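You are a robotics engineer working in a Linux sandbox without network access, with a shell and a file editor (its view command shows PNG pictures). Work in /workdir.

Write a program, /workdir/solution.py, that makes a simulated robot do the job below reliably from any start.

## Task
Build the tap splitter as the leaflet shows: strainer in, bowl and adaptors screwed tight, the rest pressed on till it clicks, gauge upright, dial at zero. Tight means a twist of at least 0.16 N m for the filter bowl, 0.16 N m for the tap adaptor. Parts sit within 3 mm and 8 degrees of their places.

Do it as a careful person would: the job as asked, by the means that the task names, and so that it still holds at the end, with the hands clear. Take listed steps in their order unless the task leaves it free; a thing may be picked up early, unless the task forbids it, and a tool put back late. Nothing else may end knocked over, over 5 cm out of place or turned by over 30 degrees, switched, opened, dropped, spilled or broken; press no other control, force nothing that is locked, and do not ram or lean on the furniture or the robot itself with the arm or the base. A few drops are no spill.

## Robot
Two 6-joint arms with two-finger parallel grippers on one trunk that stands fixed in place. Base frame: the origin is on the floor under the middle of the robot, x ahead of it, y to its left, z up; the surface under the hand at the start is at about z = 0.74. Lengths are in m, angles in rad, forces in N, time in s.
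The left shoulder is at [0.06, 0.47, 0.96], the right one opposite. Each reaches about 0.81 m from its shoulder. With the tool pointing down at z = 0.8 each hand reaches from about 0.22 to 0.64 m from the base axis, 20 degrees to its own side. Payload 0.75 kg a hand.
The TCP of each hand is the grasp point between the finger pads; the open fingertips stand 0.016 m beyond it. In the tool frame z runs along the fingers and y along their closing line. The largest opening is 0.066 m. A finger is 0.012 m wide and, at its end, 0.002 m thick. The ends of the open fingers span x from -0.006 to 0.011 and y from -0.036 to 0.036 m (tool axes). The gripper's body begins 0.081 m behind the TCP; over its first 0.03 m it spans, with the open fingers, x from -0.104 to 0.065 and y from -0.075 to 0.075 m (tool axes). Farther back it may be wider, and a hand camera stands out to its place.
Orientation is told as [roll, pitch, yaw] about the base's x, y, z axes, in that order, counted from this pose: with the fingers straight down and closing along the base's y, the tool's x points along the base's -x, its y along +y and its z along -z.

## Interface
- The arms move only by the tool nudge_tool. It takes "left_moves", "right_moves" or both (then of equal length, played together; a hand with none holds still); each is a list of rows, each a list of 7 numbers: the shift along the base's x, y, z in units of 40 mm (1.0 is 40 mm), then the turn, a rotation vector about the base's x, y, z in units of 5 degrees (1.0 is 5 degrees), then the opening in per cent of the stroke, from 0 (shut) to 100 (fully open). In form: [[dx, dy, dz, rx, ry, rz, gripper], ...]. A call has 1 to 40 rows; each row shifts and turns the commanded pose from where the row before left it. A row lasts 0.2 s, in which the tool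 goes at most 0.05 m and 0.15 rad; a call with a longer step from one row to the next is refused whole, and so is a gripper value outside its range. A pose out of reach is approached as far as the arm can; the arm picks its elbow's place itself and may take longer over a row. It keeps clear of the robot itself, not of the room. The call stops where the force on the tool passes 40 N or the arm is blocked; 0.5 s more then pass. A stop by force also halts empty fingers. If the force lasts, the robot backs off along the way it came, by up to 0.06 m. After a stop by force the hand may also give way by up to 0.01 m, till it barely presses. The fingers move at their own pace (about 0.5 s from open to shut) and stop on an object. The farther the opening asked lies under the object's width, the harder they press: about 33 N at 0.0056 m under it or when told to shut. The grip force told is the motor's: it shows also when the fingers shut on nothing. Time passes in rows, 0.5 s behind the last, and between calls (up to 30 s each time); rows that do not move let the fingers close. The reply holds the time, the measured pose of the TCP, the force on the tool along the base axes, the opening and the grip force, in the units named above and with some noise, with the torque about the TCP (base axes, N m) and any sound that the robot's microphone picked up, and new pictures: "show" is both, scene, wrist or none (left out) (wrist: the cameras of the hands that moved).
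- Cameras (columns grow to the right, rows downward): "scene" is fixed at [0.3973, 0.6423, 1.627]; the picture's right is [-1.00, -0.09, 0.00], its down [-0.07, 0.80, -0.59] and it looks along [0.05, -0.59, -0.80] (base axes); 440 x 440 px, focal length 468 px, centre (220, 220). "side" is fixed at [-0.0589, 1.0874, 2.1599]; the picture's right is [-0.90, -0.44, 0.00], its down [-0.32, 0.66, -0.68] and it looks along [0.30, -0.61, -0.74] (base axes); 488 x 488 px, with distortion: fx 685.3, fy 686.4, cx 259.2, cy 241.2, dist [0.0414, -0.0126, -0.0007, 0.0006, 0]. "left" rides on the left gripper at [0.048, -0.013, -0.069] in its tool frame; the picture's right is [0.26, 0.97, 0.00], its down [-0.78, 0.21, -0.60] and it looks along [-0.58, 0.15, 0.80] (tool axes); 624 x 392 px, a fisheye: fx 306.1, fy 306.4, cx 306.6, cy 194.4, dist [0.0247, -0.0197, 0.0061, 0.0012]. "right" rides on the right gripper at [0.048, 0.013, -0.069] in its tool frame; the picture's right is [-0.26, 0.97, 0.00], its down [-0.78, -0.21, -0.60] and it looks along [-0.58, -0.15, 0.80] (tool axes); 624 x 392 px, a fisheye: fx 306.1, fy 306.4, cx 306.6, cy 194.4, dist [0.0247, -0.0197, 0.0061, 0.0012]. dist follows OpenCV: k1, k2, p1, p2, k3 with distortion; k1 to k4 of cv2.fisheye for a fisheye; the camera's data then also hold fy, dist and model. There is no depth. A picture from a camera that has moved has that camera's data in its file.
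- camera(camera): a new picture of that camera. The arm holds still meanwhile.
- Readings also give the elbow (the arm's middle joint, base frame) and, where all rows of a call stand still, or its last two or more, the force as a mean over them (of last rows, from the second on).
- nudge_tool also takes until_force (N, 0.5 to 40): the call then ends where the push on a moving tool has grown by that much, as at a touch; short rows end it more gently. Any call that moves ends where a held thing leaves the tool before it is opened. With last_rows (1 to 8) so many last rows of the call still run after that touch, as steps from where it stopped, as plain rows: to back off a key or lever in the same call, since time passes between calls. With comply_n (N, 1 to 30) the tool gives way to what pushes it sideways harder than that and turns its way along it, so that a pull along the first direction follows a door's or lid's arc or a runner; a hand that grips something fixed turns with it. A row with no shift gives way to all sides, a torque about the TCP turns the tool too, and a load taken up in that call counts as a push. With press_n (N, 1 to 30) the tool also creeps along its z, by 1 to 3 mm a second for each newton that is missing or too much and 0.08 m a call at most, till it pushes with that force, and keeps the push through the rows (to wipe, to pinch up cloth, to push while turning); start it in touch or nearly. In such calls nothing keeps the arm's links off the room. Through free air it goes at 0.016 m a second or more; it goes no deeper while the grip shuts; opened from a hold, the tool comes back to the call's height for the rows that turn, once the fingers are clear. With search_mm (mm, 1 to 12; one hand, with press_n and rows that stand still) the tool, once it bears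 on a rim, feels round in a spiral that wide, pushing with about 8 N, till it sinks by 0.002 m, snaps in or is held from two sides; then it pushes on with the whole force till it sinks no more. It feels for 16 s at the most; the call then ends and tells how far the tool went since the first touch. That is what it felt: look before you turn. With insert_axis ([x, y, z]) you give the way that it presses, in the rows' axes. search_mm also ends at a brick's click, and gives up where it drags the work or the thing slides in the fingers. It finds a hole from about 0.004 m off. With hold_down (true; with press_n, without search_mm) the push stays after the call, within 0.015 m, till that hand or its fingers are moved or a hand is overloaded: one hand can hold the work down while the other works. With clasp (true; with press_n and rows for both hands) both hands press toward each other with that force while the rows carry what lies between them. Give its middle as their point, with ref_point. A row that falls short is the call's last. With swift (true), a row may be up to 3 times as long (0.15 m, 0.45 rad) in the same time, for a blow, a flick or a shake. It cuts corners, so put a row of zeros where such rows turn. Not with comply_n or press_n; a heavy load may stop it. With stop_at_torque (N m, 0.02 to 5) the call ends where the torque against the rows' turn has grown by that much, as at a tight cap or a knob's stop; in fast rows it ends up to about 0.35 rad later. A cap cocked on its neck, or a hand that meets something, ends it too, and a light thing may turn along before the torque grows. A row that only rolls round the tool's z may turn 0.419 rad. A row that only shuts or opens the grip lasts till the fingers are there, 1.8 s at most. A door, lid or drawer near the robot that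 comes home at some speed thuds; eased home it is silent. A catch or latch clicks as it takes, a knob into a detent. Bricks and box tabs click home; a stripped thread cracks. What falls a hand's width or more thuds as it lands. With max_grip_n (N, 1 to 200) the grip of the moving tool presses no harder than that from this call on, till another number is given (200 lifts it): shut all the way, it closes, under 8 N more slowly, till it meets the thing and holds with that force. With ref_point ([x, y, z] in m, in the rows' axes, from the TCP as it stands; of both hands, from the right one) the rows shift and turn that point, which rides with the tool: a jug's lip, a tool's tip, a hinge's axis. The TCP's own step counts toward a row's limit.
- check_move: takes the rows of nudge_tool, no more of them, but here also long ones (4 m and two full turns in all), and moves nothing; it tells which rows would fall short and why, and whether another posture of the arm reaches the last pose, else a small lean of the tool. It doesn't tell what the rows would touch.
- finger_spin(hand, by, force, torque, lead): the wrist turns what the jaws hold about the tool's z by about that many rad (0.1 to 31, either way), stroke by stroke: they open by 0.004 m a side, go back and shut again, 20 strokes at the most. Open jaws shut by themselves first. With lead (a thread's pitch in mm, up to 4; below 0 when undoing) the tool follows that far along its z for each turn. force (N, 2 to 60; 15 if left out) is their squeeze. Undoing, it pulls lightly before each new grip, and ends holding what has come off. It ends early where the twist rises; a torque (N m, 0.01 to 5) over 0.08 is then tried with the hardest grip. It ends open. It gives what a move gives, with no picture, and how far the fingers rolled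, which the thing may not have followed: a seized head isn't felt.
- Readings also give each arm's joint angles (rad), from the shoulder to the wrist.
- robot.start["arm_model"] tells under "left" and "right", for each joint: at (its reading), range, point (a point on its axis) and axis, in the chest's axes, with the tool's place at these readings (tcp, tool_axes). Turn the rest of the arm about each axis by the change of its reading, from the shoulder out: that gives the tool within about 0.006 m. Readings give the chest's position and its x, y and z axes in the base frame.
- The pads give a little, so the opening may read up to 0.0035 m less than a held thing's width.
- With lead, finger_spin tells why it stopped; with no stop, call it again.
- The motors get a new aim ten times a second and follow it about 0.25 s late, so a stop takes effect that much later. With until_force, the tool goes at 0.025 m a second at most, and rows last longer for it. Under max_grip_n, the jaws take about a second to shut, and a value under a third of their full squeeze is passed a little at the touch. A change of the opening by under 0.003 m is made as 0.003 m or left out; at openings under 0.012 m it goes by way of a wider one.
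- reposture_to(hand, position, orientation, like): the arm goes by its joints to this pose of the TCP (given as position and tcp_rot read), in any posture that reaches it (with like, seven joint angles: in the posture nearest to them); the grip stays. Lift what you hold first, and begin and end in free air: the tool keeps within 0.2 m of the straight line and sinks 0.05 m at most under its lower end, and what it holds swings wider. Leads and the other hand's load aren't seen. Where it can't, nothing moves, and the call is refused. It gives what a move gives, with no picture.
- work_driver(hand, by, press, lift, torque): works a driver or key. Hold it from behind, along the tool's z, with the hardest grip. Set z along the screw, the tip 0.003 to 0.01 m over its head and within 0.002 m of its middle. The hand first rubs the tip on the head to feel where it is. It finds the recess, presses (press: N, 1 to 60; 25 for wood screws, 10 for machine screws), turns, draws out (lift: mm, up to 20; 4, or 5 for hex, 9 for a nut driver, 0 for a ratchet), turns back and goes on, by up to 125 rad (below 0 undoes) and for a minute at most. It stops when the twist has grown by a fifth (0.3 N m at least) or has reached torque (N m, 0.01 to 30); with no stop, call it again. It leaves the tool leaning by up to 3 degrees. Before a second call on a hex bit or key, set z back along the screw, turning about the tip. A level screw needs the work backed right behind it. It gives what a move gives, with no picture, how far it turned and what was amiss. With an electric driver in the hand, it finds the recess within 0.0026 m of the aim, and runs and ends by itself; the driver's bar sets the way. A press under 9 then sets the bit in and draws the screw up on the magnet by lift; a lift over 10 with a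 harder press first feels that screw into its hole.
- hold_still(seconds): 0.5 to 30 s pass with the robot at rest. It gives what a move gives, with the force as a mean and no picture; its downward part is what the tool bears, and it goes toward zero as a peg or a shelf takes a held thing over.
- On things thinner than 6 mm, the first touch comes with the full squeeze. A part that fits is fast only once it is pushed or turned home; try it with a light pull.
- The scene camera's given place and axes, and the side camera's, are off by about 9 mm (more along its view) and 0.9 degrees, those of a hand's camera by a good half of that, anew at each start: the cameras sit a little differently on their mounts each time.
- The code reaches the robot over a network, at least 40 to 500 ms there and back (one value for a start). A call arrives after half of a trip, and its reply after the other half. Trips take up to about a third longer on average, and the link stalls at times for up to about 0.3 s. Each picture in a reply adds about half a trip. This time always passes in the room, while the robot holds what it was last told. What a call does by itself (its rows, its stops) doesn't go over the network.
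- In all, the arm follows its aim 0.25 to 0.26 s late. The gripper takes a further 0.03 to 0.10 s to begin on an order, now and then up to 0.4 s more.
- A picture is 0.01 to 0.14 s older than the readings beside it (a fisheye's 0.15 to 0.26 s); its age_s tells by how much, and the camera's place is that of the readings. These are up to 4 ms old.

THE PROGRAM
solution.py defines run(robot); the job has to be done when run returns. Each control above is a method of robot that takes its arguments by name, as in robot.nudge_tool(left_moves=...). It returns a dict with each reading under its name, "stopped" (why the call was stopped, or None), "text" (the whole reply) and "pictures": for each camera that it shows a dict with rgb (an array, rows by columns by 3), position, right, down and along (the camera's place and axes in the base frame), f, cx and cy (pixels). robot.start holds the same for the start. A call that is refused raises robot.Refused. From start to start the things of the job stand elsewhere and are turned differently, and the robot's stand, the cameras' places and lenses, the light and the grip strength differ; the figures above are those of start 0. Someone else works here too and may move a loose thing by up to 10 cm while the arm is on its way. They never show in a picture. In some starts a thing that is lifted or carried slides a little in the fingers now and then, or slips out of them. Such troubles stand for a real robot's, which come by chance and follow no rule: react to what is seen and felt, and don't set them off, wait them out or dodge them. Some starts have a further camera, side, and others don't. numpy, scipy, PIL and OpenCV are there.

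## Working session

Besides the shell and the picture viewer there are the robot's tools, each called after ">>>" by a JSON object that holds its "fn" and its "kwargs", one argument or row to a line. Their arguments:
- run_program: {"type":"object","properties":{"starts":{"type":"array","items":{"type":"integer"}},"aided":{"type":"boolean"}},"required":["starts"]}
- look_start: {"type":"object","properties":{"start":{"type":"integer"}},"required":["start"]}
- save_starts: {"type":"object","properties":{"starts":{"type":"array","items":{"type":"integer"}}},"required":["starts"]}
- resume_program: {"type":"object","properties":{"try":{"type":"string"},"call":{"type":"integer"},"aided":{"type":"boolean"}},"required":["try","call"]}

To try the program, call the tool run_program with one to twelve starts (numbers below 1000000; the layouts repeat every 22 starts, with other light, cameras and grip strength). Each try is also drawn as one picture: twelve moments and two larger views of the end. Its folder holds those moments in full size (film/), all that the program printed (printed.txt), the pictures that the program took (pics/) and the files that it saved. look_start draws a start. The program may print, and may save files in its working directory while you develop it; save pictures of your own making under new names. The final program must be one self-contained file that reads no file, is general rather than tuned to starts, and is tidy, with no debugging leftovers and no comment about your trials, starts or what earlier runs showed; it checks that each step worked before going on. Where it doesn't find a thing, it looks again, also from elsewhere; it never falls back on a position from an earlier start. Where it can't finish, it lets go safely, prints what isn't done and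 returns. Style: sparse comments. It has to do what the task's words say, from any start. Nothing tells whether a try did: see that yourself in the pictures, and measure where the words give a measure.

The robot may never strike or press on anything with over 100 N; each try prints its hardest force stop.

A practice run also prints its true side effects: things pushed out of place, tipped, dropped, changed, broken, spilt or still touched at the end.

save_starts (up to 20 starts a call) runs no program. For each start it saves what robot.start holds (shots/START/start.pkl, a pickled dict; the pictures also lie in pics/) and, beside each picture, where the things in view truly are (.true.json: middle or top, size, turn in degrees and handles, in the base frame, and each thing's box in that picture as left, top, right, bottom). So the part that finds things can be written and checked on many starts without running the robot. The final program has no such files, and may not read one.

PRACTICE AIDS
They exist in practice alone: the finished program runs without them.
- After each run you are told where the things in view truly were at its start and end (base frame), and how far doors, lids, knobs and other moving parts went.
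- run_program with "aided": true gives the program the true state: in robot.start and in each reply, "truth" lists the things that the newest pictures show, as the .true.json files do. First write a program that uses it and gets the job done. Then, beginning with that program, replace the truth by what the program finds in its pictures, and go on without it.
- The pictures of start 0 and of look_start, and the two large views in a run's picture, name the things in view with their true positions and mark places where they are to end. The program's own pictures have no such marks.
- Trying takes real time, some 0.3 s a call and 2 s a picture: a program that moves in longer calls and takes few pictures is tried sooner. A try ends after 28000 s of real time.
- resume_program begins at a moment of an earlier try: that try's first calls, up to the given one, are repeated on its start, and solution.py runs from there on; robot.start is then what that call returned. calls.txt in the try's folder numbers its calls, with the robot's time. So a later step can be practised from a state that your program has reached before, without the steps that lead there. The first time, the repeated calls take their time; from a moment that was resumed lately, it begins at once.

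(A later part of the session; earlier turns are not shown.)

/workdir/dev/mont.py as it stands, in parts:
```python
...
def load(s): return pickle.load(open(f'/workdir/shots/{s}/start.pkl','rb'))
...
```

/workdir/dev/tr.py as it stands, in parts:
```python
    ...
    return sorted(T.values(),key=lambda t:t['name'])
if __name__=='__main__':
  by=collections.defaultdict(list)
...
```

```bash
cd /workdir; cat > dev/base.py <<'E'
import numpy as np, cv2, pickle, time
from scipy.spatial.transform import Rotation as Rot
R0=np.diag([-1.,1.,-1.])
def rpy2R(r): return Rot.from_euler('xyz',r).as_matrix()@R0
def R2rpy(R): return Rot.from_matrix(R@R0).as_euler('xyz')
def rv(v): return Rot.from_rotvec(v).as_matrix()
def lg(R): return Rot.from_matrix(R).as_rotvec()
def toolR(yaw,pitch=0,roll=0):
    return rpy2R(np.radians([roll,pitch,yaw]))
class Bot:
    def __init__(s,robot):
        s.r=robot; s.last=robot.start; s.log=[]
        s.grip={'left':100,'right':100}
        s.cmd={h:s.pose(h) for h in ('left','right')}
    def pose(s,h): return np.array(s.last[h+'_position']),rpy2R(s.last[h+'_tcp_rot'])
    def take(s,r,tag=''):
        s.last=r; s.log.append((tag,r)); return r
    def go(s,h,p,R,grip=None,step=0.03,rstep=0.13,**kw):
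        p0,Ra=s.cmd[h]; p=np.array(p,float)
        d=p-p0; w=lg(R@Ra.T)
        n=max(1,int(np.ceil(max(np.linalg.norm(d)/step,np.linalg.norm(w)/rstep))))
        if grip is not None: s.grip[h]=grip
        row=list(d/n/0.04)+list(np.degrees(w)/n/5)+[s.grip[h]]
        while n>0:
            k=min(n,40); n-=k
            r=s.take(s.r.nudge_tool(**{h+'_moves':[row]*k},**kw),'go')
        s.cmd[h]=(p,R)
        q,Q=s.pose(h)
        print(h,'go',np.round(p,4),'err mm',np.round((q-p)*1e3,1),'deg',np.round(np.degrees(lg(Q@R.T)),1),'F',r[h+'_contact_force'],'T',r[h+'_ft_torque'],'t',r['time_s'],r['stopped'])
        return r
    def cam(s,c):
        r=s.take(s.r.camera(camera=c),'cam'); return r
    def dump(s):
        pickle.dump((s.r.start,s.log),open('log.pkl','wb'))
E
cat > dev/e1.py <<'E'
def run(robot):
    b=Bot(robot)
    print(robot.start.get('truth'))
    try:
        b.go('right',[0.33,-0.3,1.05],toolR(0))
        r=b.go('left',[0.5,0.12,1.0],toolR(-10,-20))
        print(r['text'])
        r=b.cam('left'); print(r.keys()); print(r['text'])
        for p,R in [([0.6,0.12,0.95],toolR(0,-20)),([0.62,0.02,0.95],toolR(-10,-30)),([0.62,0.18,0.95],toolR(0,-20)),([0.5,0.15,0.92],toolR(-10,0)),([0.45,0.15,0.87],toolR(-30,0)),([0.45,0.05,0.87],toolR(-30,-10)),([0.5,0.27,0.84],toolR(-80,0))]:
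            b.go('left',p,R); b.cam('left')
        b.go('left',[0.35,0.3,1.05],toolR(0))
        for p,R in [([0.42,-0.1,0.95],toolR(20,0)),([0.42,-0.1,0.86],toolR(20,0)),([0.48,-0.17,0.86],toolR(70,0)),([0.33,-0.31,0.82],toolR(0,0)),([0.56,-0.4,0.83],toolR(0,0))]:
            b.go('right',p,R); b.cam('right')
        b.go('right',[0.33,-0.3,1.05],toolR(0))
        b.cam('scene')
    finally:
        b.dump()
E
cat dev/base.py dev/e1.py > solution.py
```

```text
(no output)
```

>>> {"fn": "run_program", "kwargs": {
  "starts": [0],
  "aided": true
}}

```text
start 0: the program ran to its end; ended at 33 s after 30 calls; force stops 0; side effects: none; picture: runs/004_start0/film.png
truly, at the start (base frame, m): mesh strainer middle [0.278, 0.171, 0.765], turned -138.0 degrees; filter bowl middle [0.509, 0.266, 0.762], turned 129.0 degrees; tap adaptor middle [0.399, -0.141, 0.754], turned 8.0 degrees; tap adaptor middle [0.619, -0.219, 0.754], turned -152.0 degrees; tap adaptor middle [0.412, -0.459, 0.754], turned -61.0 degrees; valve handle middle [0.65, 0.376, 0.75], turned -132.0 degrees; valve handle middle [0.407, 0.236, 0.75], turned -118.0 degrees; valve handle middle [0.469, 0.337, 0.75], turned -176.0 degrees; timer dial middle [0.586, 0.262, 0.749], turned -3.0 degrees; pressure gauge middle [0.583, 0.342, 0.755], turned -9.0 degrees; hose connector middle [0.544, -0.466, 0.754], turned 16.0 degrees; sprinkler head middle [0.6, -0.343, 0.764], turned -8.0 degrees; spray nozzle middle [0.388, -0.311, 0.754], turned 97.0 degrees
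truly, at the end (base frame, m): mesh strainer middle [0.278, 0.171, 0.765], turned -138.0 degrees; filter bowl middle [0.509, 0.266, 0.762], turned 129.0 degrees; tap adaptor middle [0.399, -0.141, 0.754], turned 8.0 degrees; tap adaptor middle [0.619, -0.219, 0.754], turned -152.0 degrees; tap adaptor middle [0.412, -0.459, 0.754], turned -61.0 degrees; valve handle middle [0.65, 0.376, 0.75], turned -132.0 degrees; valve handle middle [0.407, 0.236, 0.75], turned -118.0 degrees; valve handle middle [0.469, 0.337, 0.75], turned -176.0 degrees; timer dial middle [0.586, 0.262, 0.749], turned -3.0 degrees; pressure gauge middle [0.583, 0.342, 0.755], turned -9.0 degrees; hose connector middle [0.544, -0.466, 0.754], turned 16.0 degrees; sprinkler head middle [0.6, -0.343, 0.764], turned -8.0 degrees; spray nozzle middle [0.388, -0.311, 0.754], turned 97.0 degrees
.9, -4.2]
left_ft_torque: [0.13, 0.31, 0.05]
left_opening: 0.066
left_grip_force: 0.0
left_joint angles: [0.737, 0.515, 0.0, 1.072, -0.185, 1.276, 0.597]
left_elbow: [0.208, 0.3361, 1.192]
right_position: [0.3314, -0.2984, 1.0508]
right_tcp_rot: [-0.002, 0.01, -0.002]
right_contact_force: [9.5, 7.0, 3.6]
right_ft_torque: [-0.15, 0.21, 0.0]
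right_opening: 0.066
right_grip_force: 0.2
right_joint angles: [0.56, -0.119, 0.0, 1.738, 0.005, 1.532, 0.562]
right_elbow: [0.0801, -0.4569, 1.265]
left joints allow a turn about the tool's z of: [3.665, -2.443]
chest position: [-0.0001, 0.0002, 0.96]
chest axes: [[1.0, 0.0, 0.0], [0.0, 1.0, 0.0], [0.0, 0.0, 1.0]]
dict_keys(['stopped', 'text', 'taken', 'truth', 'pictures'])
taken
left go [0.6  0.12 0.95] err mm [-9.9 -0.8  1.4] deg [-0.4 -0.2 -1. ] F [-10.5, 7.6, 0.0] T [-0.27, -0.22, -0.07] t 5.6 None
left go [0.62 0.02 0.95] err mm [-28.9  98.6   1.5] deg [0.4 9.7 9.1] F [-7.8, 5.6, -0.7] T [-0.23, -0.16, -0.05] t 6.5 None
left go [0.62 0.18 0.95] err mm [-28.7  96.4 -18.5] deg [ 1.7 11.   8.8] F [23.4, -9.7, 1.9] T [0.02, -0.06, 0.03] t 8.4 None
left go [0.5  0.15 0.92] err mm [-27.3  99.3 -12. ] deg [5.9 9.7 8.7] F [17.3, -7.9, -2.0] T [-0.07, -0.35, 0.03] t 10.2 None
left go [0.45 0.15 0.87] err mm [-30.6 101.6  -8. ] deg [8.7 8.3 8.9] F [13.3, -8.0, -2.8] T [0.05, 0.22, 0.08] t 11.5 None
left go [0.45 0.05 0.87] err mm [-31.5 104.8   5.3] deg [6.8 7.9 8.6] F [-10.8, 10.1, 0.2] T [0.06, 0.16, 0.03] t 13.0 None
left go [0.5  0.27 0.84] err mm [-33.2  96.9  -9.3] deg [10.   0.6  8.3] F [13.0, -4.9, -3.2] T [0.05, 0.31, 0.11] t 15.3 None
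left go [0.35 0.3  1.05] err mm [-28.7  95.8  -4.2] deg [ 4.3 10.9  7.6] F [0.0, -1.7, -7.2] T [-0.04, -0.28, -0.06] t 18.2 None
right go [ 0.42 -0.1   0.95] err mm [-3.7 -4.2  1.4] deg [ 0.5  0.4 -0.5] F [-11.7, -12.6, -3.7] T [0.21, -0.18, -0.05] t 20.6 None
right go [ 0.42 -0.1   0.86] err mm [-2.5 -3.7  7. ] deg [ 0.7  0.  -0.3] F [1.1, 2.7, 4.2] T [-0.21, 0.14, -0.01] t 21.9 None
right go [ 0.48 -0.17  0.86] err mm [-4.9 -2.1  1.4] deg [ 0.4  1.4 -0.5] F [-8.0, -4.9, 0.9] T [0.0, 0.13, -0.06] t 24.0 None
right go [ 0.33 -0.31  0.82] err mm [-3.  -1.1 -0.1] deg [-0.   0.8  0.6] F [8.5, 6.2, -3.9] T [-0.07, 0.26, -0.06] t 26.7 None
right go [ 0.56 -0.4   0.83] err mm [-4.8  0.7  2.3] deg [1.  0.3 0.1] F [-12.7, -2.2, 0.4] T [0.05, -0.24, -0.04] t 29.2 None
right go [ 0.33 -0.3   1.05] err mm [-0.3 -0.1 -4.6] deg [ 0.   1.1 -0.2] F [0.8, 0.0, -7.5] T [0.25, -0.27, 0.03] t 32.4 None
```

```bash
cd /workdir; ls runs/004_start0 runs/004_start0/pics; cat runs/004_start0/calls.txt | head -40; head -c 1500 runs/004_start0/printed.txt; python3 -c "
import pickle
st,log=pickle.load(open('runs/004_start0/log.pkl','rb'))
for t,r in log:
    if t=='go': print([l for l in r['text'].split('\n') if not l.startswith(('left_','right_','chest','time'))])
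"
```

```text
runs/004_start0:
calls.txt
film
film.png
log.pkl
pics
printed.txt
solution.py

runs/004_start0/pics:
000_left.json
000_left.png
000_right.json
000_right.png
000_scene.json
000_scene.png
000_side.json
000_side.png
003_left.json
003_left.png
006_left.json
006_left.png
008_left.json
008_left.png
010_left.json
010_left.png
012_left.json
012_left.png
015_left.json
015_left.png
017_left.json
017_left.png
019_left.json
019_left.png
023_right.json
023_right.png
025_right.json
025_right.png
028_right.json
028_right.png
030_right.json
030_right.png
033_right.json
033_right.png
035_scene.json
035_scene.png
1 1.8 s nudge_tool
2 3.8 s nudge_tool
3 3.9 s camera
4 5.6 s nudge_tool
5 5.7 s camera
6 6.5 s nudge_tool
7 6.6 s camera
8 8.4 s nudge_tool
9 8.5 s camera
10 10.2 s nudge_tool
11 10.2 s camera
12 11.5 s nudge_tool
13 11.6 s camera
14 13.0 s nudge_tool
15 13.1 s camera
16 15.3 s nudge_tool
17 15.4 s camera
18 18.2 s nudge_tool
19 20.6 s nudge_tool
20 20.7 s camera
21 21.9 s nudge_tool
22 22.0 s camera
23 24.0 s nudge_tool
24 24.1 s camera
25 26.7 s nudge_tool
26 26.8 s camera
27 29.2 s nudge_tool
28 29.3 s camera
29 32.4 s nudge_tool
30 32.4 s camera
[{'name': 'mesh strainer', 'centre': [0.278, 0.171, 0.765], 'size': [0.02, 0.02, 0.05], 'yaw': -138.0, 'tilt': 0, 'foot_top_z': [0.74, 0.79]}, {'name': 'filter bowl', 'centre': [0.509, 0.266, 0.762], 'size': [0.043, 0.043, 0.056], 'yaw': 129.0, 'tilt': 90, 'foot_top_z': [0.74, 0.783]}, {'name': 'tap adaptor', 'centre': [0.399, -0.141, 0.754], 'size': [0.033, 0.033, 0.04], 'yaw': 8.0, 'tilt': 112, 'foot_top_z': [0.731, 0.777]}, {'name': 'tap adaptor', 'centre': [0.619, -0.219, 0.754], 'size': [0.033, 0.033, 0.04], 'yaw': -152.0, 'tilt': 112, 'foot_top_z': [0.731, 0.777]}, {'name': 'tap adaptor', 'centre': [0.412, -0.459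, 0.754], 'size': [0.033, 0.033, 0.04], 'yaw': -61.0, 'tilt': 112, 'foot_top_z': [0.727, 0.781]}, {'name': 'valve handle', 'centre': [0.65, 0.376, 0.75], 'size': [0.044, 0.018, 0.021], 'yaw': -132.0, 'tilt': 0, 'foot_top_z': [0.74, 0.761]}, {'name': 'valve handle', 'centre': [0.407, 0.236, 0.75], 'size': [0.044, 0.018, 0.021], 'yaw': -118.0, 'tilt': 0, 'foot_top_z': [0.74, 0.761]}, {'name': 'valve handle', 'centre': [0.469, 0.337, 0.75], 'size': [0.044, 0.018, 0.021], 'yaw': -176.0, 'tilt': 0, 'foot_top_z': [0.74, 0.761]}, {'name': 'timer dial', 'centre': [0.586, 0.262, 0.749], 'size': [0.042, 0.042, 0.018], 'yaw': -3.0, 'tilt': 0, 'foot_top_z': [0.74, 0.757]}, {'name': 'pressure gauge', 'centre': [0.583, 0.342, 0.755], 'size': [0.044, 0.044, 0.03], 'yaw': -9.0, 'tilt': 0, 'foot_top_z': [0.74, 0.77]}, {'name': 'hose connector', 'centre': [0.544, -0.466, 0.754], ["right joints allow a turn about the tool's z of: [2.443, -3.491]"]
["left joints allow a turn about the tool's z of: [3.665, -2.443]"]
['left hand out of reach, approached as far as the arm can: row 4 (row 4: the arm is stretched; short by 0.008 m and 0.017 rad)', "left joints allow a turn about the tool's z of: [3.665, -2.443]"]
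['left hand out of reach, approached as far as the arm can: row 1 (row 1: the arm is stretched; short by 0.024 m and 0.052 rad)', "left joints allow a turn about the tool's z of: [3.665, -2.443]"]
["left joints allow a turn about the tool's z of: [3.491, -2.443]"]
["left joints allow a turn about the tool's z of: [3.491, -2.443]"]
["left joints allow a turn about the tool's z of: [3.142, -2.793]"]
["left joints allow a turn about the tool's z of: [3.316, -2.618]"]
["left joints allow a turn about the tool's z of: [2.094, -3.84]"]
["left joints allow a turn about the tool's z of: [3.491, -2.618]"]
["right joints allow a turn about the tool's z of: [2.618, -3.491]"]
["right joints allow a turn about the tool's z of: [2.618, -3.491]"]
["right joints allow a turn about the tool's z of: [3.665, -2.443]"]
["right joints allow a turn about the tool's z of: [2.443, -3.491]"]
["right joints allow a turn about the tool's z of: [2.793, -3.142]"]
["right joints allow a turn about the tool's z of: [2.443, -3.491]"]
```

```bash
cd /workdir; cat > dev/show.py <<'E'
import sys,cv2,numpy as np,glob,os
def sheet(files,out,cols=2,scale=1.0,rot=False,crop=None,label=True):
    ims=[]
    for f in files:
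        im=cv2.imread(f) if isinstance(f,str) else f
        if crop: im=im[crop[1]:crop[3],crop[0]:crop[2]]
        if rot: im=im[::-1,::-1]
        im=cv2.resize(np.ascontiguousarray(im),None,fx=scale,fy=scale,interpolation=cv2.INTER_CUBIC if scale>1 else cv2.INTER_AREA)
        if label and isinstance(f,str): cv2.putText(im,os.path.basename(f)[:-4],(3,14),0,0.5,(0,255,255),1)
        ims.append(im)
    H=max(i.shape[0] for i in ims); W=max(i.shape[1] for i in ims)
    ims=[np.pad(i,((0,H-i.shape[0]),(0,W-i.shape[1]),(0,0))) for i in ims]
    while len(ims)%cols: ims.append(ims[0]*0)
    cv2.imwrite(out,np.vstack([np.hstack(ims[i:i+cols]) for i in range(0,len(ims),cols)]))
if __name__=='__main__':
    import argparse
    a=argparse.ArgumentParser(); a.add_argument('run'); a.add_argument('ids',nargs='*'); a.add_argument('-c',type=int,default=2); a.add_argument('-s',type=float,default=1); a.add_argument('-r',action='store_true'); a.add_argument('-x',type=int,nargs=4); a.add_argument('-o',default='/workdir/view/v.png')
    a=a.parse_args()
    d=sorted(glob.glob(f'/workdir/runs/{a.run}*'))[0]
    fs=[f for i in a.ids for f in sorted(glob.glob(f'{d}/pics/{i.zfill(3) if i.isdigit() else i}*.png'))]
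    sheet(fs,a.o,a.c,a.s,a.r,a.x)
E
python3 dev/show.py 004 3 6 8 10 12 15 17 19 -r
```

```text
(no output)
```

View /workdir/view/v.png

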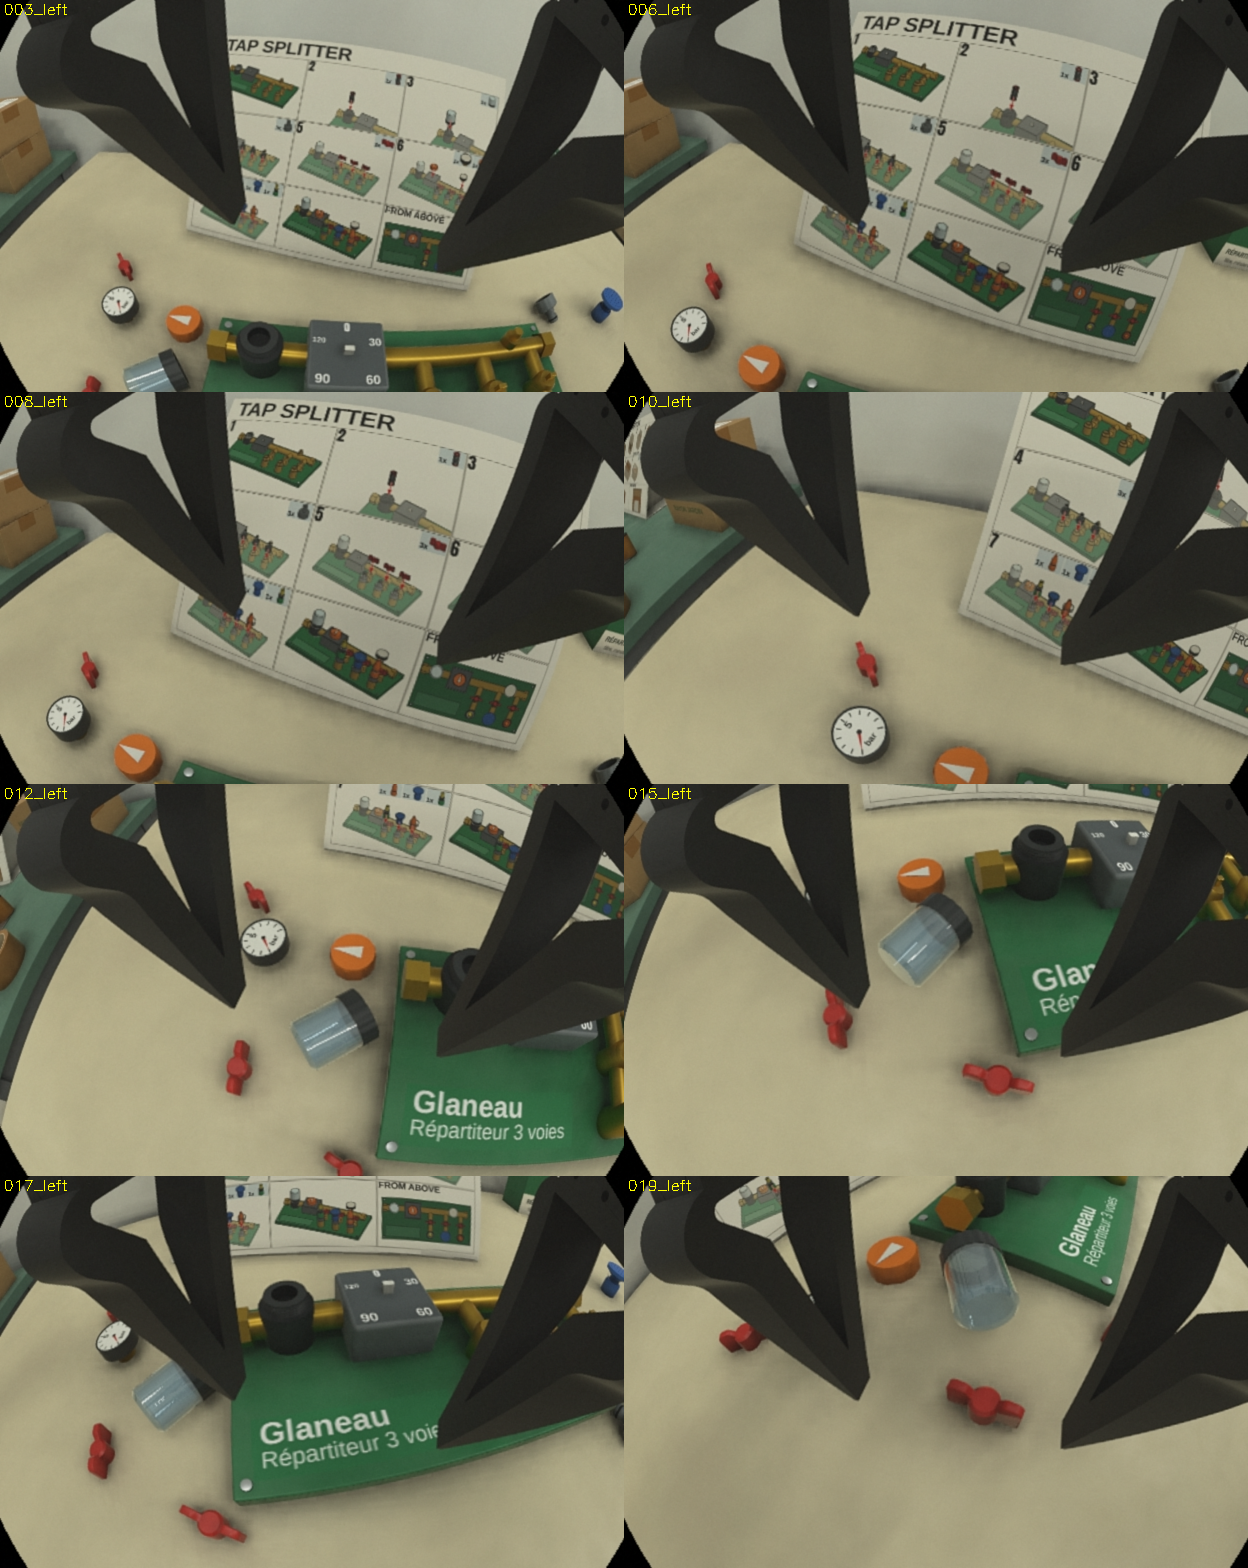

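```bash
cd /workdir; python3 dev/show.py 004 23 25 28 30 33 35 -r
```

```text
(no output)
```

View /workdir/view/v.png

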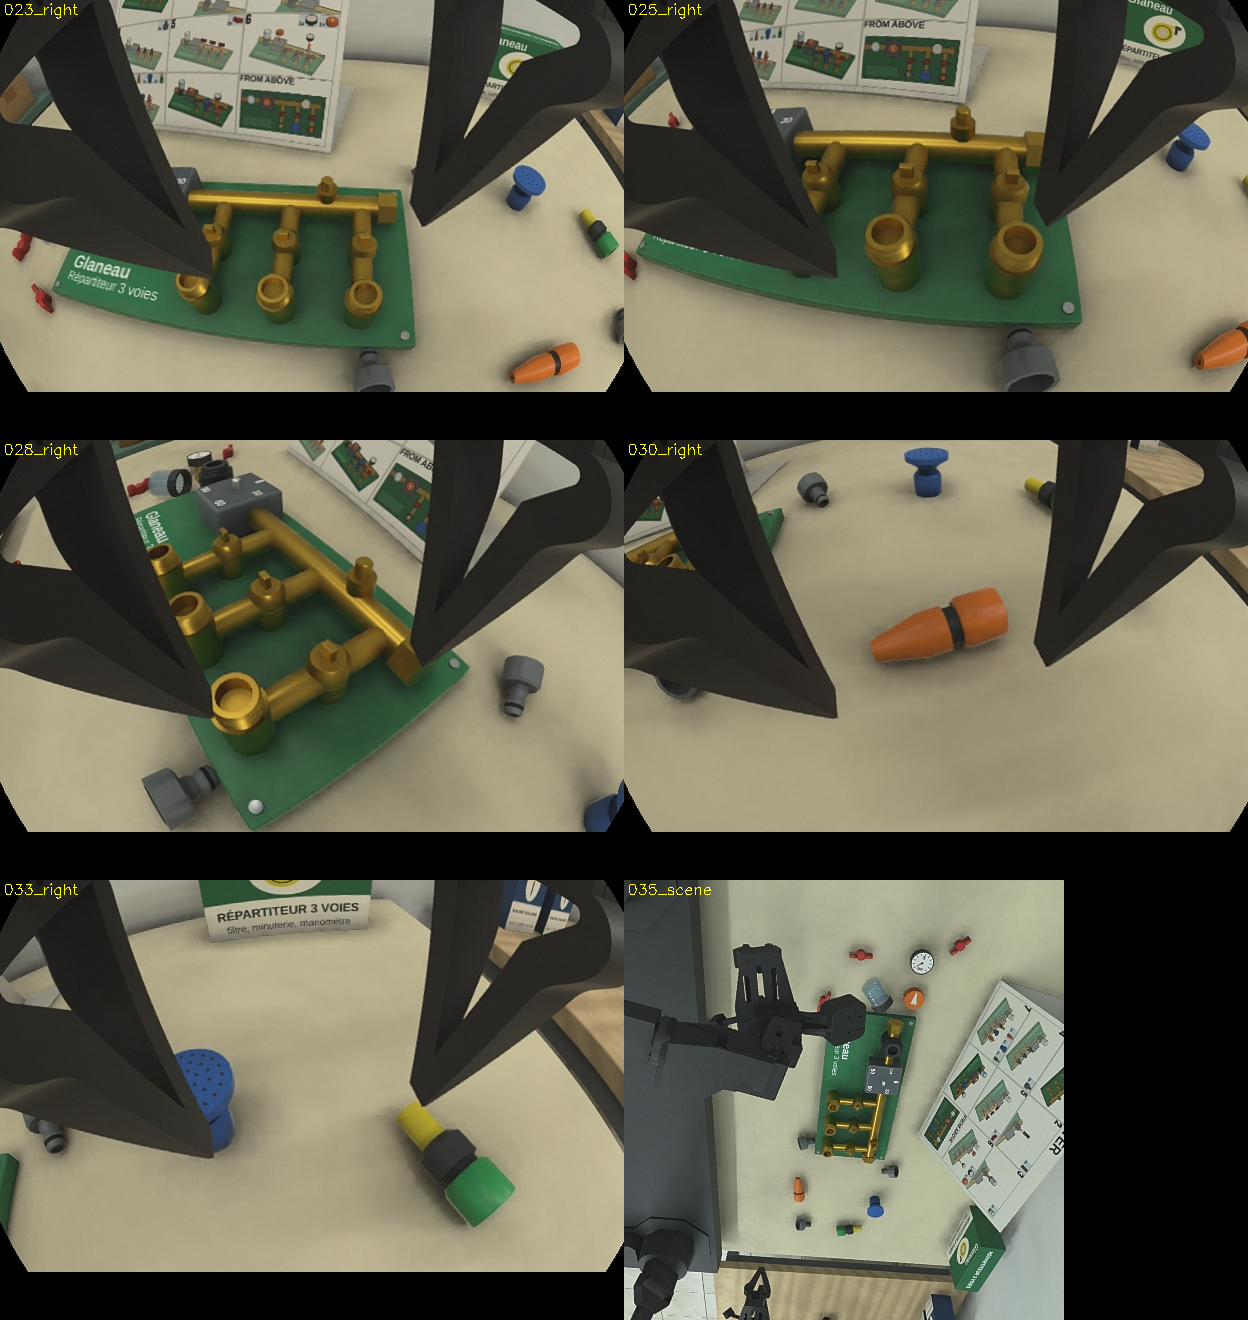

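```bash
cd /workdir; cat >> dev/base.py <<'E'
SH={'left':np.array([0.06,0.47,0.96]),'right':np.array([0.06,-0.47,0.96])}
SG={'left':-1,'right':1}
def Rz(a): c,s=np.cos(a),np.sin(a); return np.array([[c,-s,0],[s,c,0],[0,0,1.]])
def Ry(a): c,s=np.cos(a),np.sin(a); return np.array([[c,0,s],[0,1.,0],[-s,0,c]])
def Rx(a): c,s=np.cos(a),np.sin(a); return np.array([[1.,0,0],[0,c,-s],[0,s,c]])
def fk(h,q):
    s=SG[h]; A=Rz(s*q[0])@Ry(q[1]); p=SH[h]+A@[0.06,0,0.3]
    A=A@Ry(q[3]); p=p+A@[0,0,0.3]
    A=A@Rz(s*q[4])@Ry(q[5])@Rz(s*q[6])
    return p+A@[0,0,0.2],A
def ik(h,p,R):
    s=SG[h]; w=np.asarray(p)-0.2*R[:,2]-SH[h]; d=np.linalg.norm(w); L=np.hypot(.06,.3); o=np.arctan2(.06,.3)
    if d>L+.3: return None
    t=np.arctan2(w[1],w[0]); e=np.arccos((d*d-L*L-.09)/(2*L*.3))
    a=np.arctan2(np.hypot(w[0],w[1]),w[2])-np.arctan2(.3*np.sin(e),L+.3*np.cos(e))
    M=(Rz(t)@Ry(a+e)).T@R
    return np.array([s*t,a-o,0,e+o,s*np.arctan2(M[1,2],M[0,2]),np.arccos(np.clip(M[2,2],-1,1)),s*np.arctan2(M[2,1],-M[2,0])])
def camR(c): return np.array([c['right'],c['down'],c['along']],float).T
def proj(c,P,R=None,t=None):
    R=camR(c) if R is None else R; t=np.array(c['position']) if t is None else t
    X=(np.asarray(P,float)-t)@R; x,y,z=X[...,0],X[...,1],X[...,2]
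    k=c.get('dist')
    if c.get('model')=='fisheye':
        r=np.hypot(x,y)+1e-12; th=np.arctan2(r,z); t2=th*th
        g=th*(1+t2*(k[0]+t2*(k[1]+t2*(k[2]+t2*k[3]))))/r; u,v=x*g,y*g
    else:
        u,v=x/z,y/z
        if k is not None:
            r2=u*u+v*v; g=1+r2*(k[0]+r2*(k[1]+r2*k[4]))
            u,v=u*g+2*k[2]*u*v+k[3]*(r2+2*u*u),v*g+k[2]*(r2+2*v*v)+2*k[3]*u*v
    return np.stack([c['f']*u+c['cx'],c.get('fy',c['f'])*v+c['cy']],-1)
def rays(c,uv):
    uv=np.asarray(uv,float); u=(uv[...,0]-c['cx'])/c['f']; v=(uv[...,1]-c['cy'])/c.get('fy',c['f']); k=c.get('dist')
    if c.get('model')=='fisheye':
        r=np.hypot(u,v)+1e-12; th=r.copy()
        for _ in range(8):
            t2=th*th; th=r/(1+t2*(k[0]+t2*(k[1]+t2*(k[2]+t2*k[3]))))
        d=np.stack([np.sin(th)*u/r,np.sin(th)*v/r,np.cos(th)],-1)
    else:
        x,y=u,v
        if k is not None:
            for _ in range(6):
                r2=x*x+y*y; g=1+r2*(k[0]+r2*(k[1]+r2*k[4])); x,y=(u-2*k[2]*x*y-k[3]*(r2+2*x*x))/g,(v-k[2]*(r2+2*y*y)-2*k[3]*x*y)/g
        d=np.stack([x,y,np.ones_like(x)],-1); d/=np.linalg.norm(d,axis=-1,keepdims=True)
    return d
def hit(c,uv,z):
    d=rays(c,uv)@camR(c).T; p=np.array(c['position'])
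    return p+d*((z-p[2])/d[...,2])[...,None]
E
cat > dev/t1.py <<'E'
import sys; sys.path.insert(0,'/workdir/dev')
from base import *
import json
st,log=pickle.load(open('/workdir/runs/004_start0/log.pkl','rb'))
for t,r in log:
    if t=='go':
        for h in ['left','right']:
            p,R=fk(h,r[h+'_joint angles']); P=np.array(r[h+'_position']); Q=rpy2R(r[h+'_tcp_rot'])
            print(h,np.round((p-P)*1e3,1),np.round(np.degrees(lg(R@Q.T)),2),np.round(ik(h,P,Q)-r[h+'_joint angles'],3), round(np.linalg.norm(P-0.2*Q[:,2]-SH[h]),4)) if h=='left' else 0
c=json.load(open('/workdir/runs/004_start0/pics/035_scene.json'))
def un(u,v): return [439-(u-624),439-(v-880)]
print(hit(c,[un(1002,980),un(920,1137)],0.74))
print('board',hit(c,[un(916,1016),un(888,1162),un(815,1155)],0.75))
for h in ['left','right']:
  c=st['pictures'][h]; P=np.array(st[h+'_position']); Q=rpy2R(st[h+'_tcp_rot'])
  print(Q.T@(c['position']-P), (Q.T@camR(c)).T)
E
python3 dev/t1.py
```

```text
left [ 0.2 -0.2 -0. ] [-0.09  0.08  0.  ] [ 0.001 -0.001  0.     0.001 -0.002 -0.     0.001] 0.4929
left [-0.4 -0.3 -0.7] [ 0.14  0.1  -0.02] [-0.001 -0.002  0.     0.002  0.001 -0.003 -0.   ] 0.5487
left [-0.2 -0.8 -0.8] [-0.    0.06 -0.16] [-0.001 -0.006  0.     0.008 -0.001 -0.003  0.002] 0.6049
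left [-0.3 -0.9 -0.7] [-0.02 -0.01 -0.17] [-0.001  0.006  0.    -0.014 -0.001  0.009  0.   ] 0.6058
left [ 0.4 -0.1  0.3] [-0.08 -0.04  0.03] [ 0.001 -0.001  0.     0.003 -0.001 -0.001  0.   ] 0.5677
left [ 0.2  0.3 -0.3] [ 0.03  0.02 -0.05] [ 0.001 -0.001  0.     0.     0.001  0.     0.001] 0.5274
left [ 0.6  0.1 -0.6] [ 0.07 -0.02  0.04] [ 0.    -0.003  0.     0.002  0.001 -0.    -0.001] 0.4718
left [-0.1 -0.7 -0.3] [-0.07  0.03 -0.03] [-0.001 -0.002  0.     0.001 -0.001  0.001  0.   ] 0.4946
left [ 0.4  0.3 -0.1] [-0.02  0.06 -0.05] [ 0.001 -0.001  0.     0.002 -0.001 -0.001  0.003] 0.4391
left [ 0.2 -0.2 -0.6] [-0.02  0.09  0.08] [ 0.    -0.002  0.    -0.    -0.001  0.001 -0.001] 0.4205
left [ 0.4  0.1 -0.6] [-0.04  0.04 -0.03] [ 0.001 -0.002  0.    -0.    -0.     0.002  0.002] 0.4206
left [ 0.4  0.1 -0.7] [-0.04  0.04 -0.03] [ 0.001 -0.002  0.    -0.001 -0.     0.002  0.002] 0.4207
left [ 0.4  0.1 -0.7] [-0.04  0.04 -0.03] [ 0.001 -0.002  0.    -0.001 -0.     0.002  0.002] 0.4207
left [ 0.8 -0.  -0.2] [-0.07 -0.07 -0.03] [ 0.001 -0.002  0.     0.001 -0.     0.002  0.002] 0.4207
left [ 0.7 -0.   0.1] [-0.08 -0.13 -0.03] [ 0.001 -0.001  0.     0.001 -0.     0.002  0.002] 0.4207
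left [ 0.7 -0.   0.1] [-0.08 -0.13 -0.03] [ 0.001 -0.001  0.     0.001 -0.     0.002  0.002] 0.4207
[[ 0.74450417  0.30981491  0.74      ]
 [ 0.66022334 -0.11192526  0.74      ]]
board [[ 0.58683823  0.22151945  0.75      ]
 [ 0.59091825 -0.19550413  0.75      ]
 [ 0.40136048 -0.18798913  0.75      ]]
[ 0.04788883 -0.01301201 -0.06975928] [[ 0.25646092  0.96653096 -0.00103934]
 [-0.77593272  0.20528136 -0.5966238 ]
 [-0.57642447  0.15388575  0.80258155]]
[ 0.04826083  0.01306895 -0.06968432] [[-2.56994193e-01  9.66419138e-01 -8.96444664e-04]
 [-7.75831863e-01 -2.06933672e-01 -5.96107193e-01]
 [-5.76207033e-01 -1.52420838e-01  8.02990512e-01]]
```

```bash
cd /workdir; cat >> dev/base.py <<'E'
CAMP={'left':np.array([0.048,-0.013,-0.0697]),'right':np.array([0.048,0.013,-0.0697])}
CAMR={'left':np.array([[0.2567,0.9665,0],[-0.776,0.206,-0.5963],[-0.5763,0.1531,0.8028]]).T,'right':np.array([[-0.2567,0.9665,0],[-0.776,-0.206,-0.5963],[-0.5763,-0.1531,0.8028]]).T}
def reach(h,p,R): return np.linalg.norm(np.asarray(p)-0.2*R[:,2]-SH[h])
def lookpose(h,target,dist,R,px=(0,-0.2)):
    d=np.array([px[0],px[1],1.]); d/=np.linalg.norm(d)
    c=np.asarray(target)-dist*(R@CAMR[h]@d)
    return c-R@CAMP[h]
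E
cat > dev/e2.py <<'E'
def run(robot):
    b=Bot(robot)
    A=np.array([0.744,0.31,0.74]); B=np.array([0.66,-0.112,0.74]); u=(B-A)/np.linalg.norm(B-A)
    back=np.array([-u[1],u[0],0]); up=back*np.sin(0.35)+np.array([0,0,np.cos(0.35)]); n=np.cross(u,up)
    def pose(h,col,hh):
        T=A+(B-A)*col+up*hh; best=None
        for yaw in range(-60,61,5):
            for pit in range(-70,0,5):
                R=toolR(yaw,pit); p=lookpose(h,T,0.135,R,(0,-0.1))
                if reach(h,p,R)>0.59: continue
                pts=np.array([p+R@x for x in [[0,.036,.016],[0,-.036,.016],[-.11,.075,-.08],[-.11,-.075,-.08],[.07,.075,-.08],[.07,-.075,-.08],[-.13,0,-.11]]])
                if ((pts-A)@n).min()<0.02 or pts[:,2].min()<0.82: continue
                v=T-(p+R@CAMP[h]); sc=-(v@n)/np.linalg.norm(v)
                if best is None or sc>best[0]: best=(sc,p,R,yaw,pit)
        print(h,col,hh,best and (best[0],best[3:]))
        return best
    try:
        b.go('right',[0.33,-0.3,1.05],toolR(0))
        for h,cols in (('left',[0.17,0.5]),('right',[0.83])):
            for col in cols:
                for hh in (0.21,0.13,0.05):
                    x=pose(h,col,hh)
                    if x: b.go(h,x[1],x[2]); b.cam(h)
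                b.go(h,b.cmd[h][0]+[-0.05,0,0.1],b.cmd[h][1])
            b.go(h,[0.35,-0.3*SG[h],1.05],toolR(0))
    finally:
        b.dump()
E
cat dev/base.py dev/e2.py > solution.py
```

```text
(no output)
```

>>> {"fn": "run_program", "kwargs": {
  "starts": [0]
}}

```text
start 0: the program ran to its end; ended at 24 s after 16 calls; force stops 0; side effects: none; picture: runs/005_start0/film.png
truly, at the start (base frame, m): mesh strainer middle [0.278, 0.171, 0.765], turned -138.0 degrees; filter bowl middle [0.509, 0.266, 0.762], turned 129.0 degrees; tap adaptor middle [0.399, -0.141, 0.754], turned 8.0 degrees; tap adaptor middle [0.619, -0.219, 0.754], turned -152.0 degrees; tap adaptor middle [0.412, -0.459, 0.754], turned -61.0 degrees; valve handle middle [0.65, 0.376, 0.75], turned -132.0 degrees; valve handle middle [0.407, 0.236, 0.75], turned -118.0 degrees; valve handle middle [0.469, 0.337, 0.75], turned -176.0 degrees; timer dial middle [0.586, 0.262, 0.749], turned -3.0 degrees; pressure gauge middle [0.583, 0.342, 0.755], turned -9.0 degrees; hose connector middle [0.544, -0.466, 0.754], turned 16.0 degrees; sprinkler head middle [0.6, -0.343, 0.764], turned -8.0 degrees; spray nozzle middle [0.388, -0.311, 0.754], turned 97.0 degrees
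truly, at the end (base frame, m): mesh strainer middle [0.278, 0.171, 0.765], turned -138.0 degrees; filter bowl middle [0.509, 0.266, 0.762], turned 129.0 degrees; tap adaptor middle [0.399, -0.141, 0.754], turned 8.0 degrees; tap adaptor middle [0.619, -0.219, 0.754], turned -152.0 degrees; tap adaptor middle [0.412, -0.459, 0.754], turned -61.0 degrees; valve handle middle [0.65, 0.376, 0.75], turned -132.0 degrees; valve handle middle [0.407, 0.236, 0.75], turned -118.0 degrees; valve handle middle [0.469, 0.337, 0.75], turned -176.0 degrees; timer dial middle [0.586, 0.262, 0.749], turned -3.0 degrees; pressure gauge middle [0.583, 0.342, 0.755], turned -9.0 degrees; hose connector middle [0.544, -0.466, 0.754], turned 16.0 degrees; sprinkler head middle [0.6, -0.343, 0.764], turned -8.0 degrees; spray nozzle middle [0.388, -0.311, 0.754], turned 97.0 degrees
right go [ 0.33 -0.3   1.05] err mm [1.3 2.4 0.9] deg [-0.1  0.5 -0.1] F [8.7, 6.0, 4.4] T [-0.14, 0.14, 0.05] t 1.8 None
left 0.17 0.21 (np.float64(0.9651260091587686), (-20, -55))
left go [0.7529 0.2363 0.9482] err mm [-5.3 -0.  -8.1] deg [-0.1  1.4 -0.5] F [-21.1, 6.0, 0.0] T [0.15, 0.32, -0.08] t 5.2 None
left 0.17 0.13 (np.float64(0.9999248017983827), (-20, -40))
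left go [0.7303 0.2402 0.8853] err mm [-2.7  3.6 -4.9] deg [-0.5  0.5 -0.4] F [-26.3, 9.0, -1.0] T [-0.13, -0.25, 0.0] t 6.5 None
left 0.17 0.05 None
left go [0.6803 0.2402 0.9853] err mm [  0.8   2.1 -27.2] deg [ 0.1  2.  -0.5] F [22.0, -7.8, -0.4] T [-0.15, -0.24, 0.0] t 8.0 None
left 0.5 0.21 (np.float64(0.9057685399003076), (-20, -65))
left go [0.7241 0.0975 0.9396] err mm [-3.2  4.  -8.2] deg [ 0.1  1.3 -0.1] F [-16.0, 12.7, 2.7] T [0.14, 0.27, 0.21] t 9.8 None
left 0.5 0.13 (np.float64(0.984101456332587), (-20, -50))
left go [0.6994 0.1021 0.8772] err mm [-2.6  3.6 -4.1] deg [-0.2 -0.  -0.3] F [-18.0, 12.2, 1.5] T [-0.12, -0.27, -0.07] t 11.2 None
left 0.5 0.05 None
left go [0.6494 0.1021 0.9772] err mm [  0.8   1.7 -30.1] deg [ 0.8  1.8 -0.4] F [19.0, -13.2, -1.5] T [-0.21, -0.16, -0.09] t 12.7 None
left go [0.35 0.3  1.05] err mm [ 4.9 -2.8 -4.2] deg [ 0.1  0.2 -0.3] F [10.5, -7.5, 2.5] T [-0.08, -0.27, -0.03] t 15.9 None
right 0.83 0.21 None
right 0.83 0.13 (np.float64(0.9124879460969896), (10, -60))
right go [ 0.6685 -0.0528  0.8687] err mm [-3.1 -5.2 -5.9] deg [-0.   1.   0.4] F [-13.2, -12.7, 3.6] T [-0.07, 0.16, -0.3] t 19.7 None
right 0.83 0.05 None
right go [ 0.6185 -0.0528  0.9687] err mm [  0.6  -0.2 -24.5] deg [-1.   1.4  1. ] F [13.5, 12.1, -3.3] T [0.07, -0.12, 0.2] t 21.2 None
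right go [ 0.35 -0.3   1.05] err mm [ 3.1  1.3 -0.4] deg [ 0.4 -0.  -0.1] F [8.2, 6.9, 3.4] T [0.06, -0.29, -0.01] t 24.4 None
```

```bash
cd /workdir; ls runs/005_start0/pics/*.png; python3 dev/show.py 005 '00[1-9]' '01' '01[0-9]' -r -s 1.5 -x 80 0 544 392
```

```text
runs/005_start0/pics/000_left.png
runs/005_start0/pics/000_right.png
runs/005_start0/pics/000_scene.png
runs/005_start0/pics/000_side.png
runs/005_start0/pics/004_left.png
runs/005_start0/pics/006_left.png
runs/005_start0/pics/009_left.png
runs/005_start0/pics/012_left.png
runs/005_start0/pics/017_right.png
```

View /workdir/view/v.png

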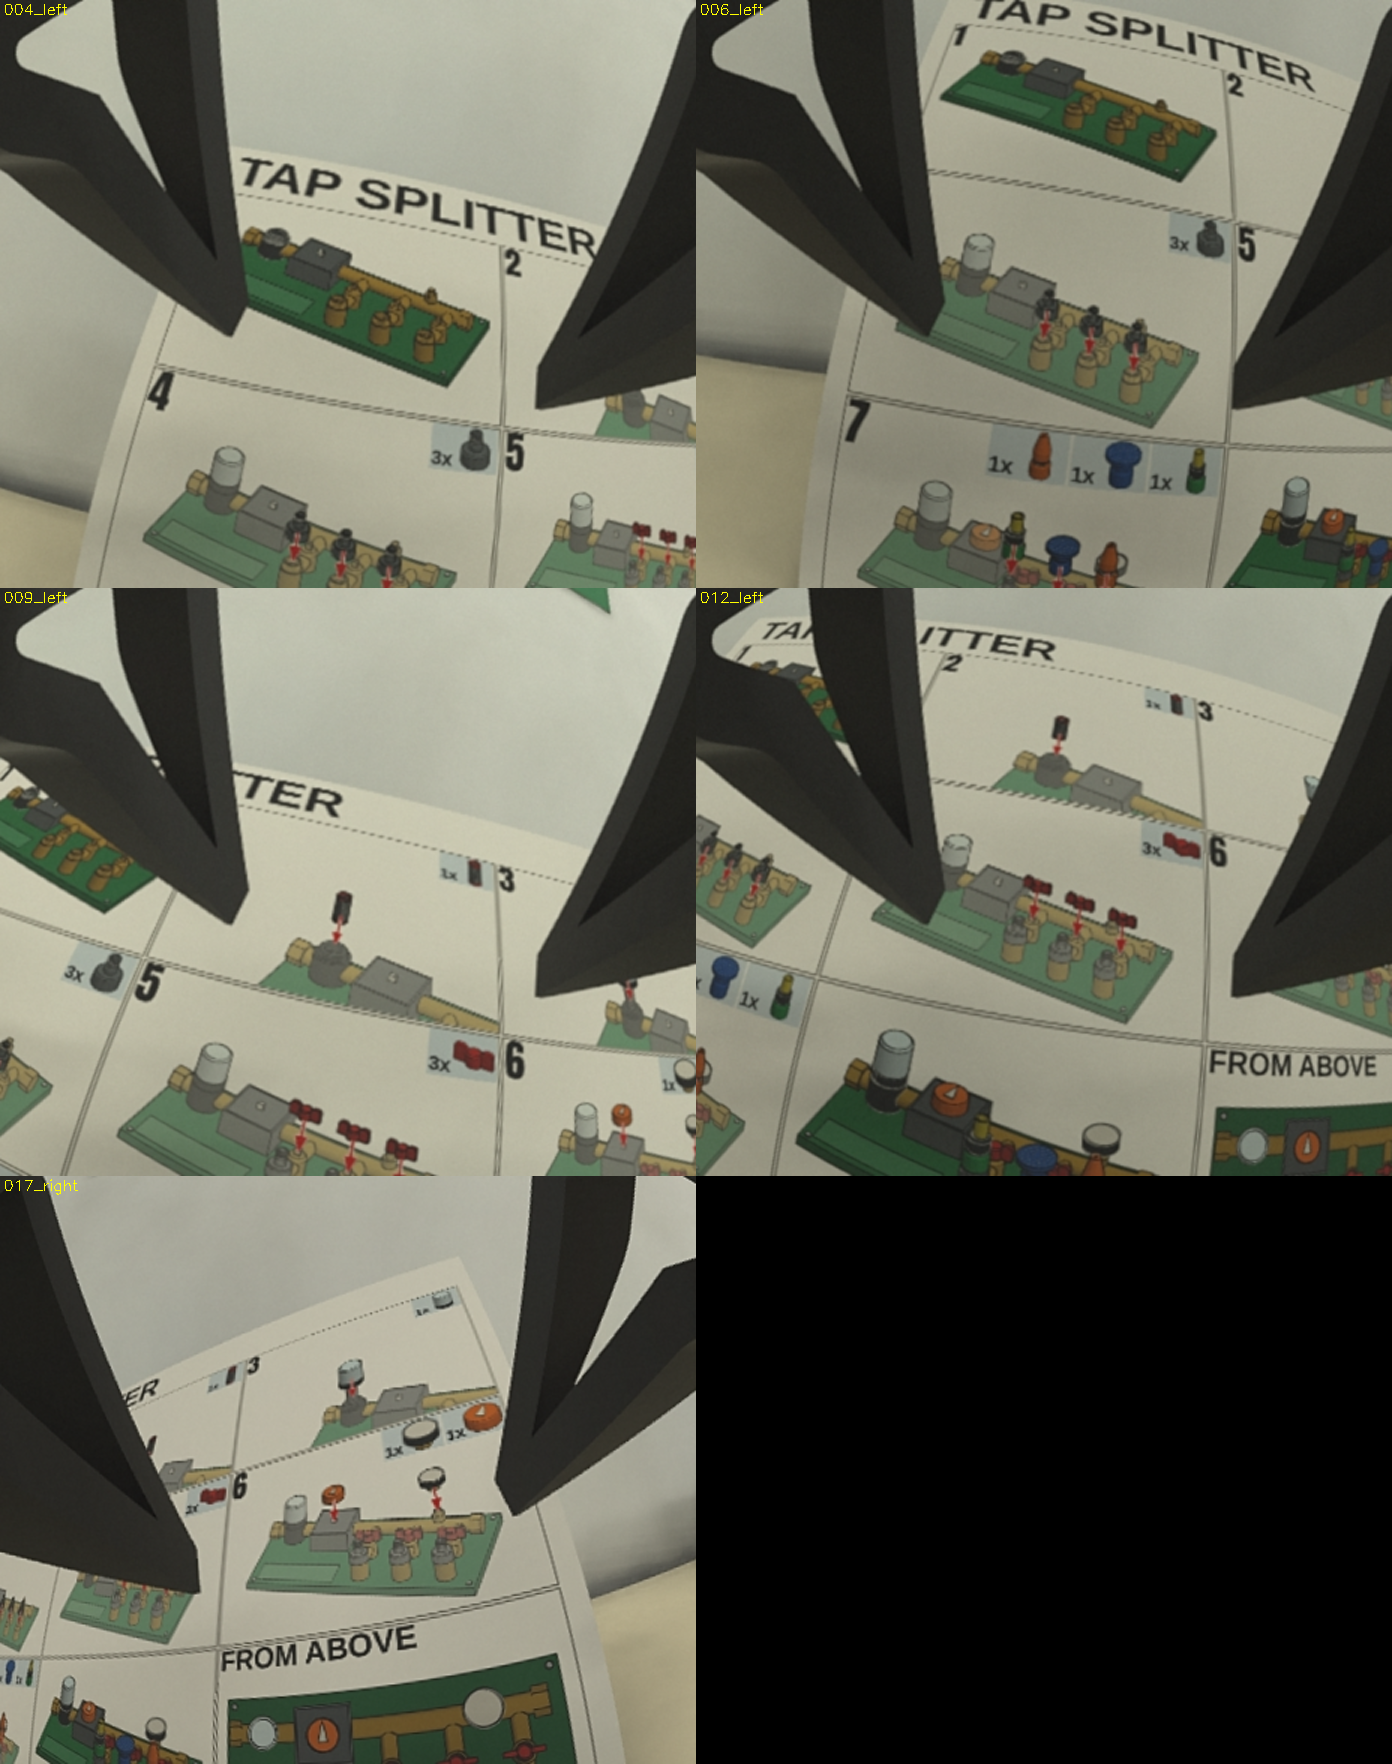

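```bash
cd /workdir; cat > dev/e3.py <<'E'
def leanR(yaw,lean=0,az=0):
    # the hand leans back from azimuth az: the fingers point toward az
    a=np.radians(az); return rv(np.radians(lean)*np.array([np.sin(a),-np.cos(a),0]))@toolR(yaw)
HULL=np.array([[0,.036,.016],[0,-.036,.016],[-.11,.075,-.08],[-.11,-.075,-.08],[.07,.075,-.08],[.07,-.075,-.08],[-.13,0,-.11]])
def run(robot):
    b=Bot(robot); rng=np.random.default_rng(1)
    A=np.array([0.744,0.31,0.74]); B=np.array([0.66,-0.112,0.74]); u=(B-A)/np.linalg.norm(B-A)
    back=np.array([-u[1],u[0],0]); up=back*np.sin(0.35)+np.array([0,0,np.cos(0.35)]); n=np.cross(u,up)
    try:
        b.go('right',[0.3,-0.4,1.0],toolR(0))
        for h in ('left','right'):
            s=-SG[h]
            b.go(h,[0.33,0.5*s,0.86],toolR(0 if h=='left' else -10))
            for g in (100,75,50,25,0):
                b.go(h,*b.cmd[h],grip=g); b.go(h,*b.cmd[h]); b.cam(h); print(b.log[-2][1][h+'_opening'])
            b.go(h,[0.33,0.4*s,0.98],toolR(0),grip=100)
            poses=[]
            while len(poses)<26:
                T=np.array([rng.uniform(.44,.56),rng.uniform(-0.03,0.19) if h=='left' else rng.uniform(-.17,.05),0.78])
                yaw=rng.uniform(-130,70)*s; R=leanR(yaw,rng.uniform(0,40),rng.uniform(-180,180))
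                p=lookpose(h,T,rng.uniform(.13,.24),R,(0,-0.1)); pts=p+HULL@R.T
                q=ik(h,p,R)
                if reach(h,p,R)>0.595 or ((pts-A)@n).min()<0.03 or pts[:,2].min()<0.84 or abs(q[6])>2.7 or not 0.4<q[5]<2.1: continue
                poses.append((yaw,p,R))
            poses.sort(key=lambda x:x[0]*s)
            b.go(h,poses[0][1]+[0,0,.05],toolR(poses[0][0]/2))
            for yaw,p,R in poses:
                b.go(h,p,R); b.go(h,p,R); b.cam(h)
            b.go(h,[0.3,0.4*s,1.0],toolR(0))
    finally:
        b.dump()
E
cat dev/base.py dev/e3.py > solution.py
```

```text
(no output)
```

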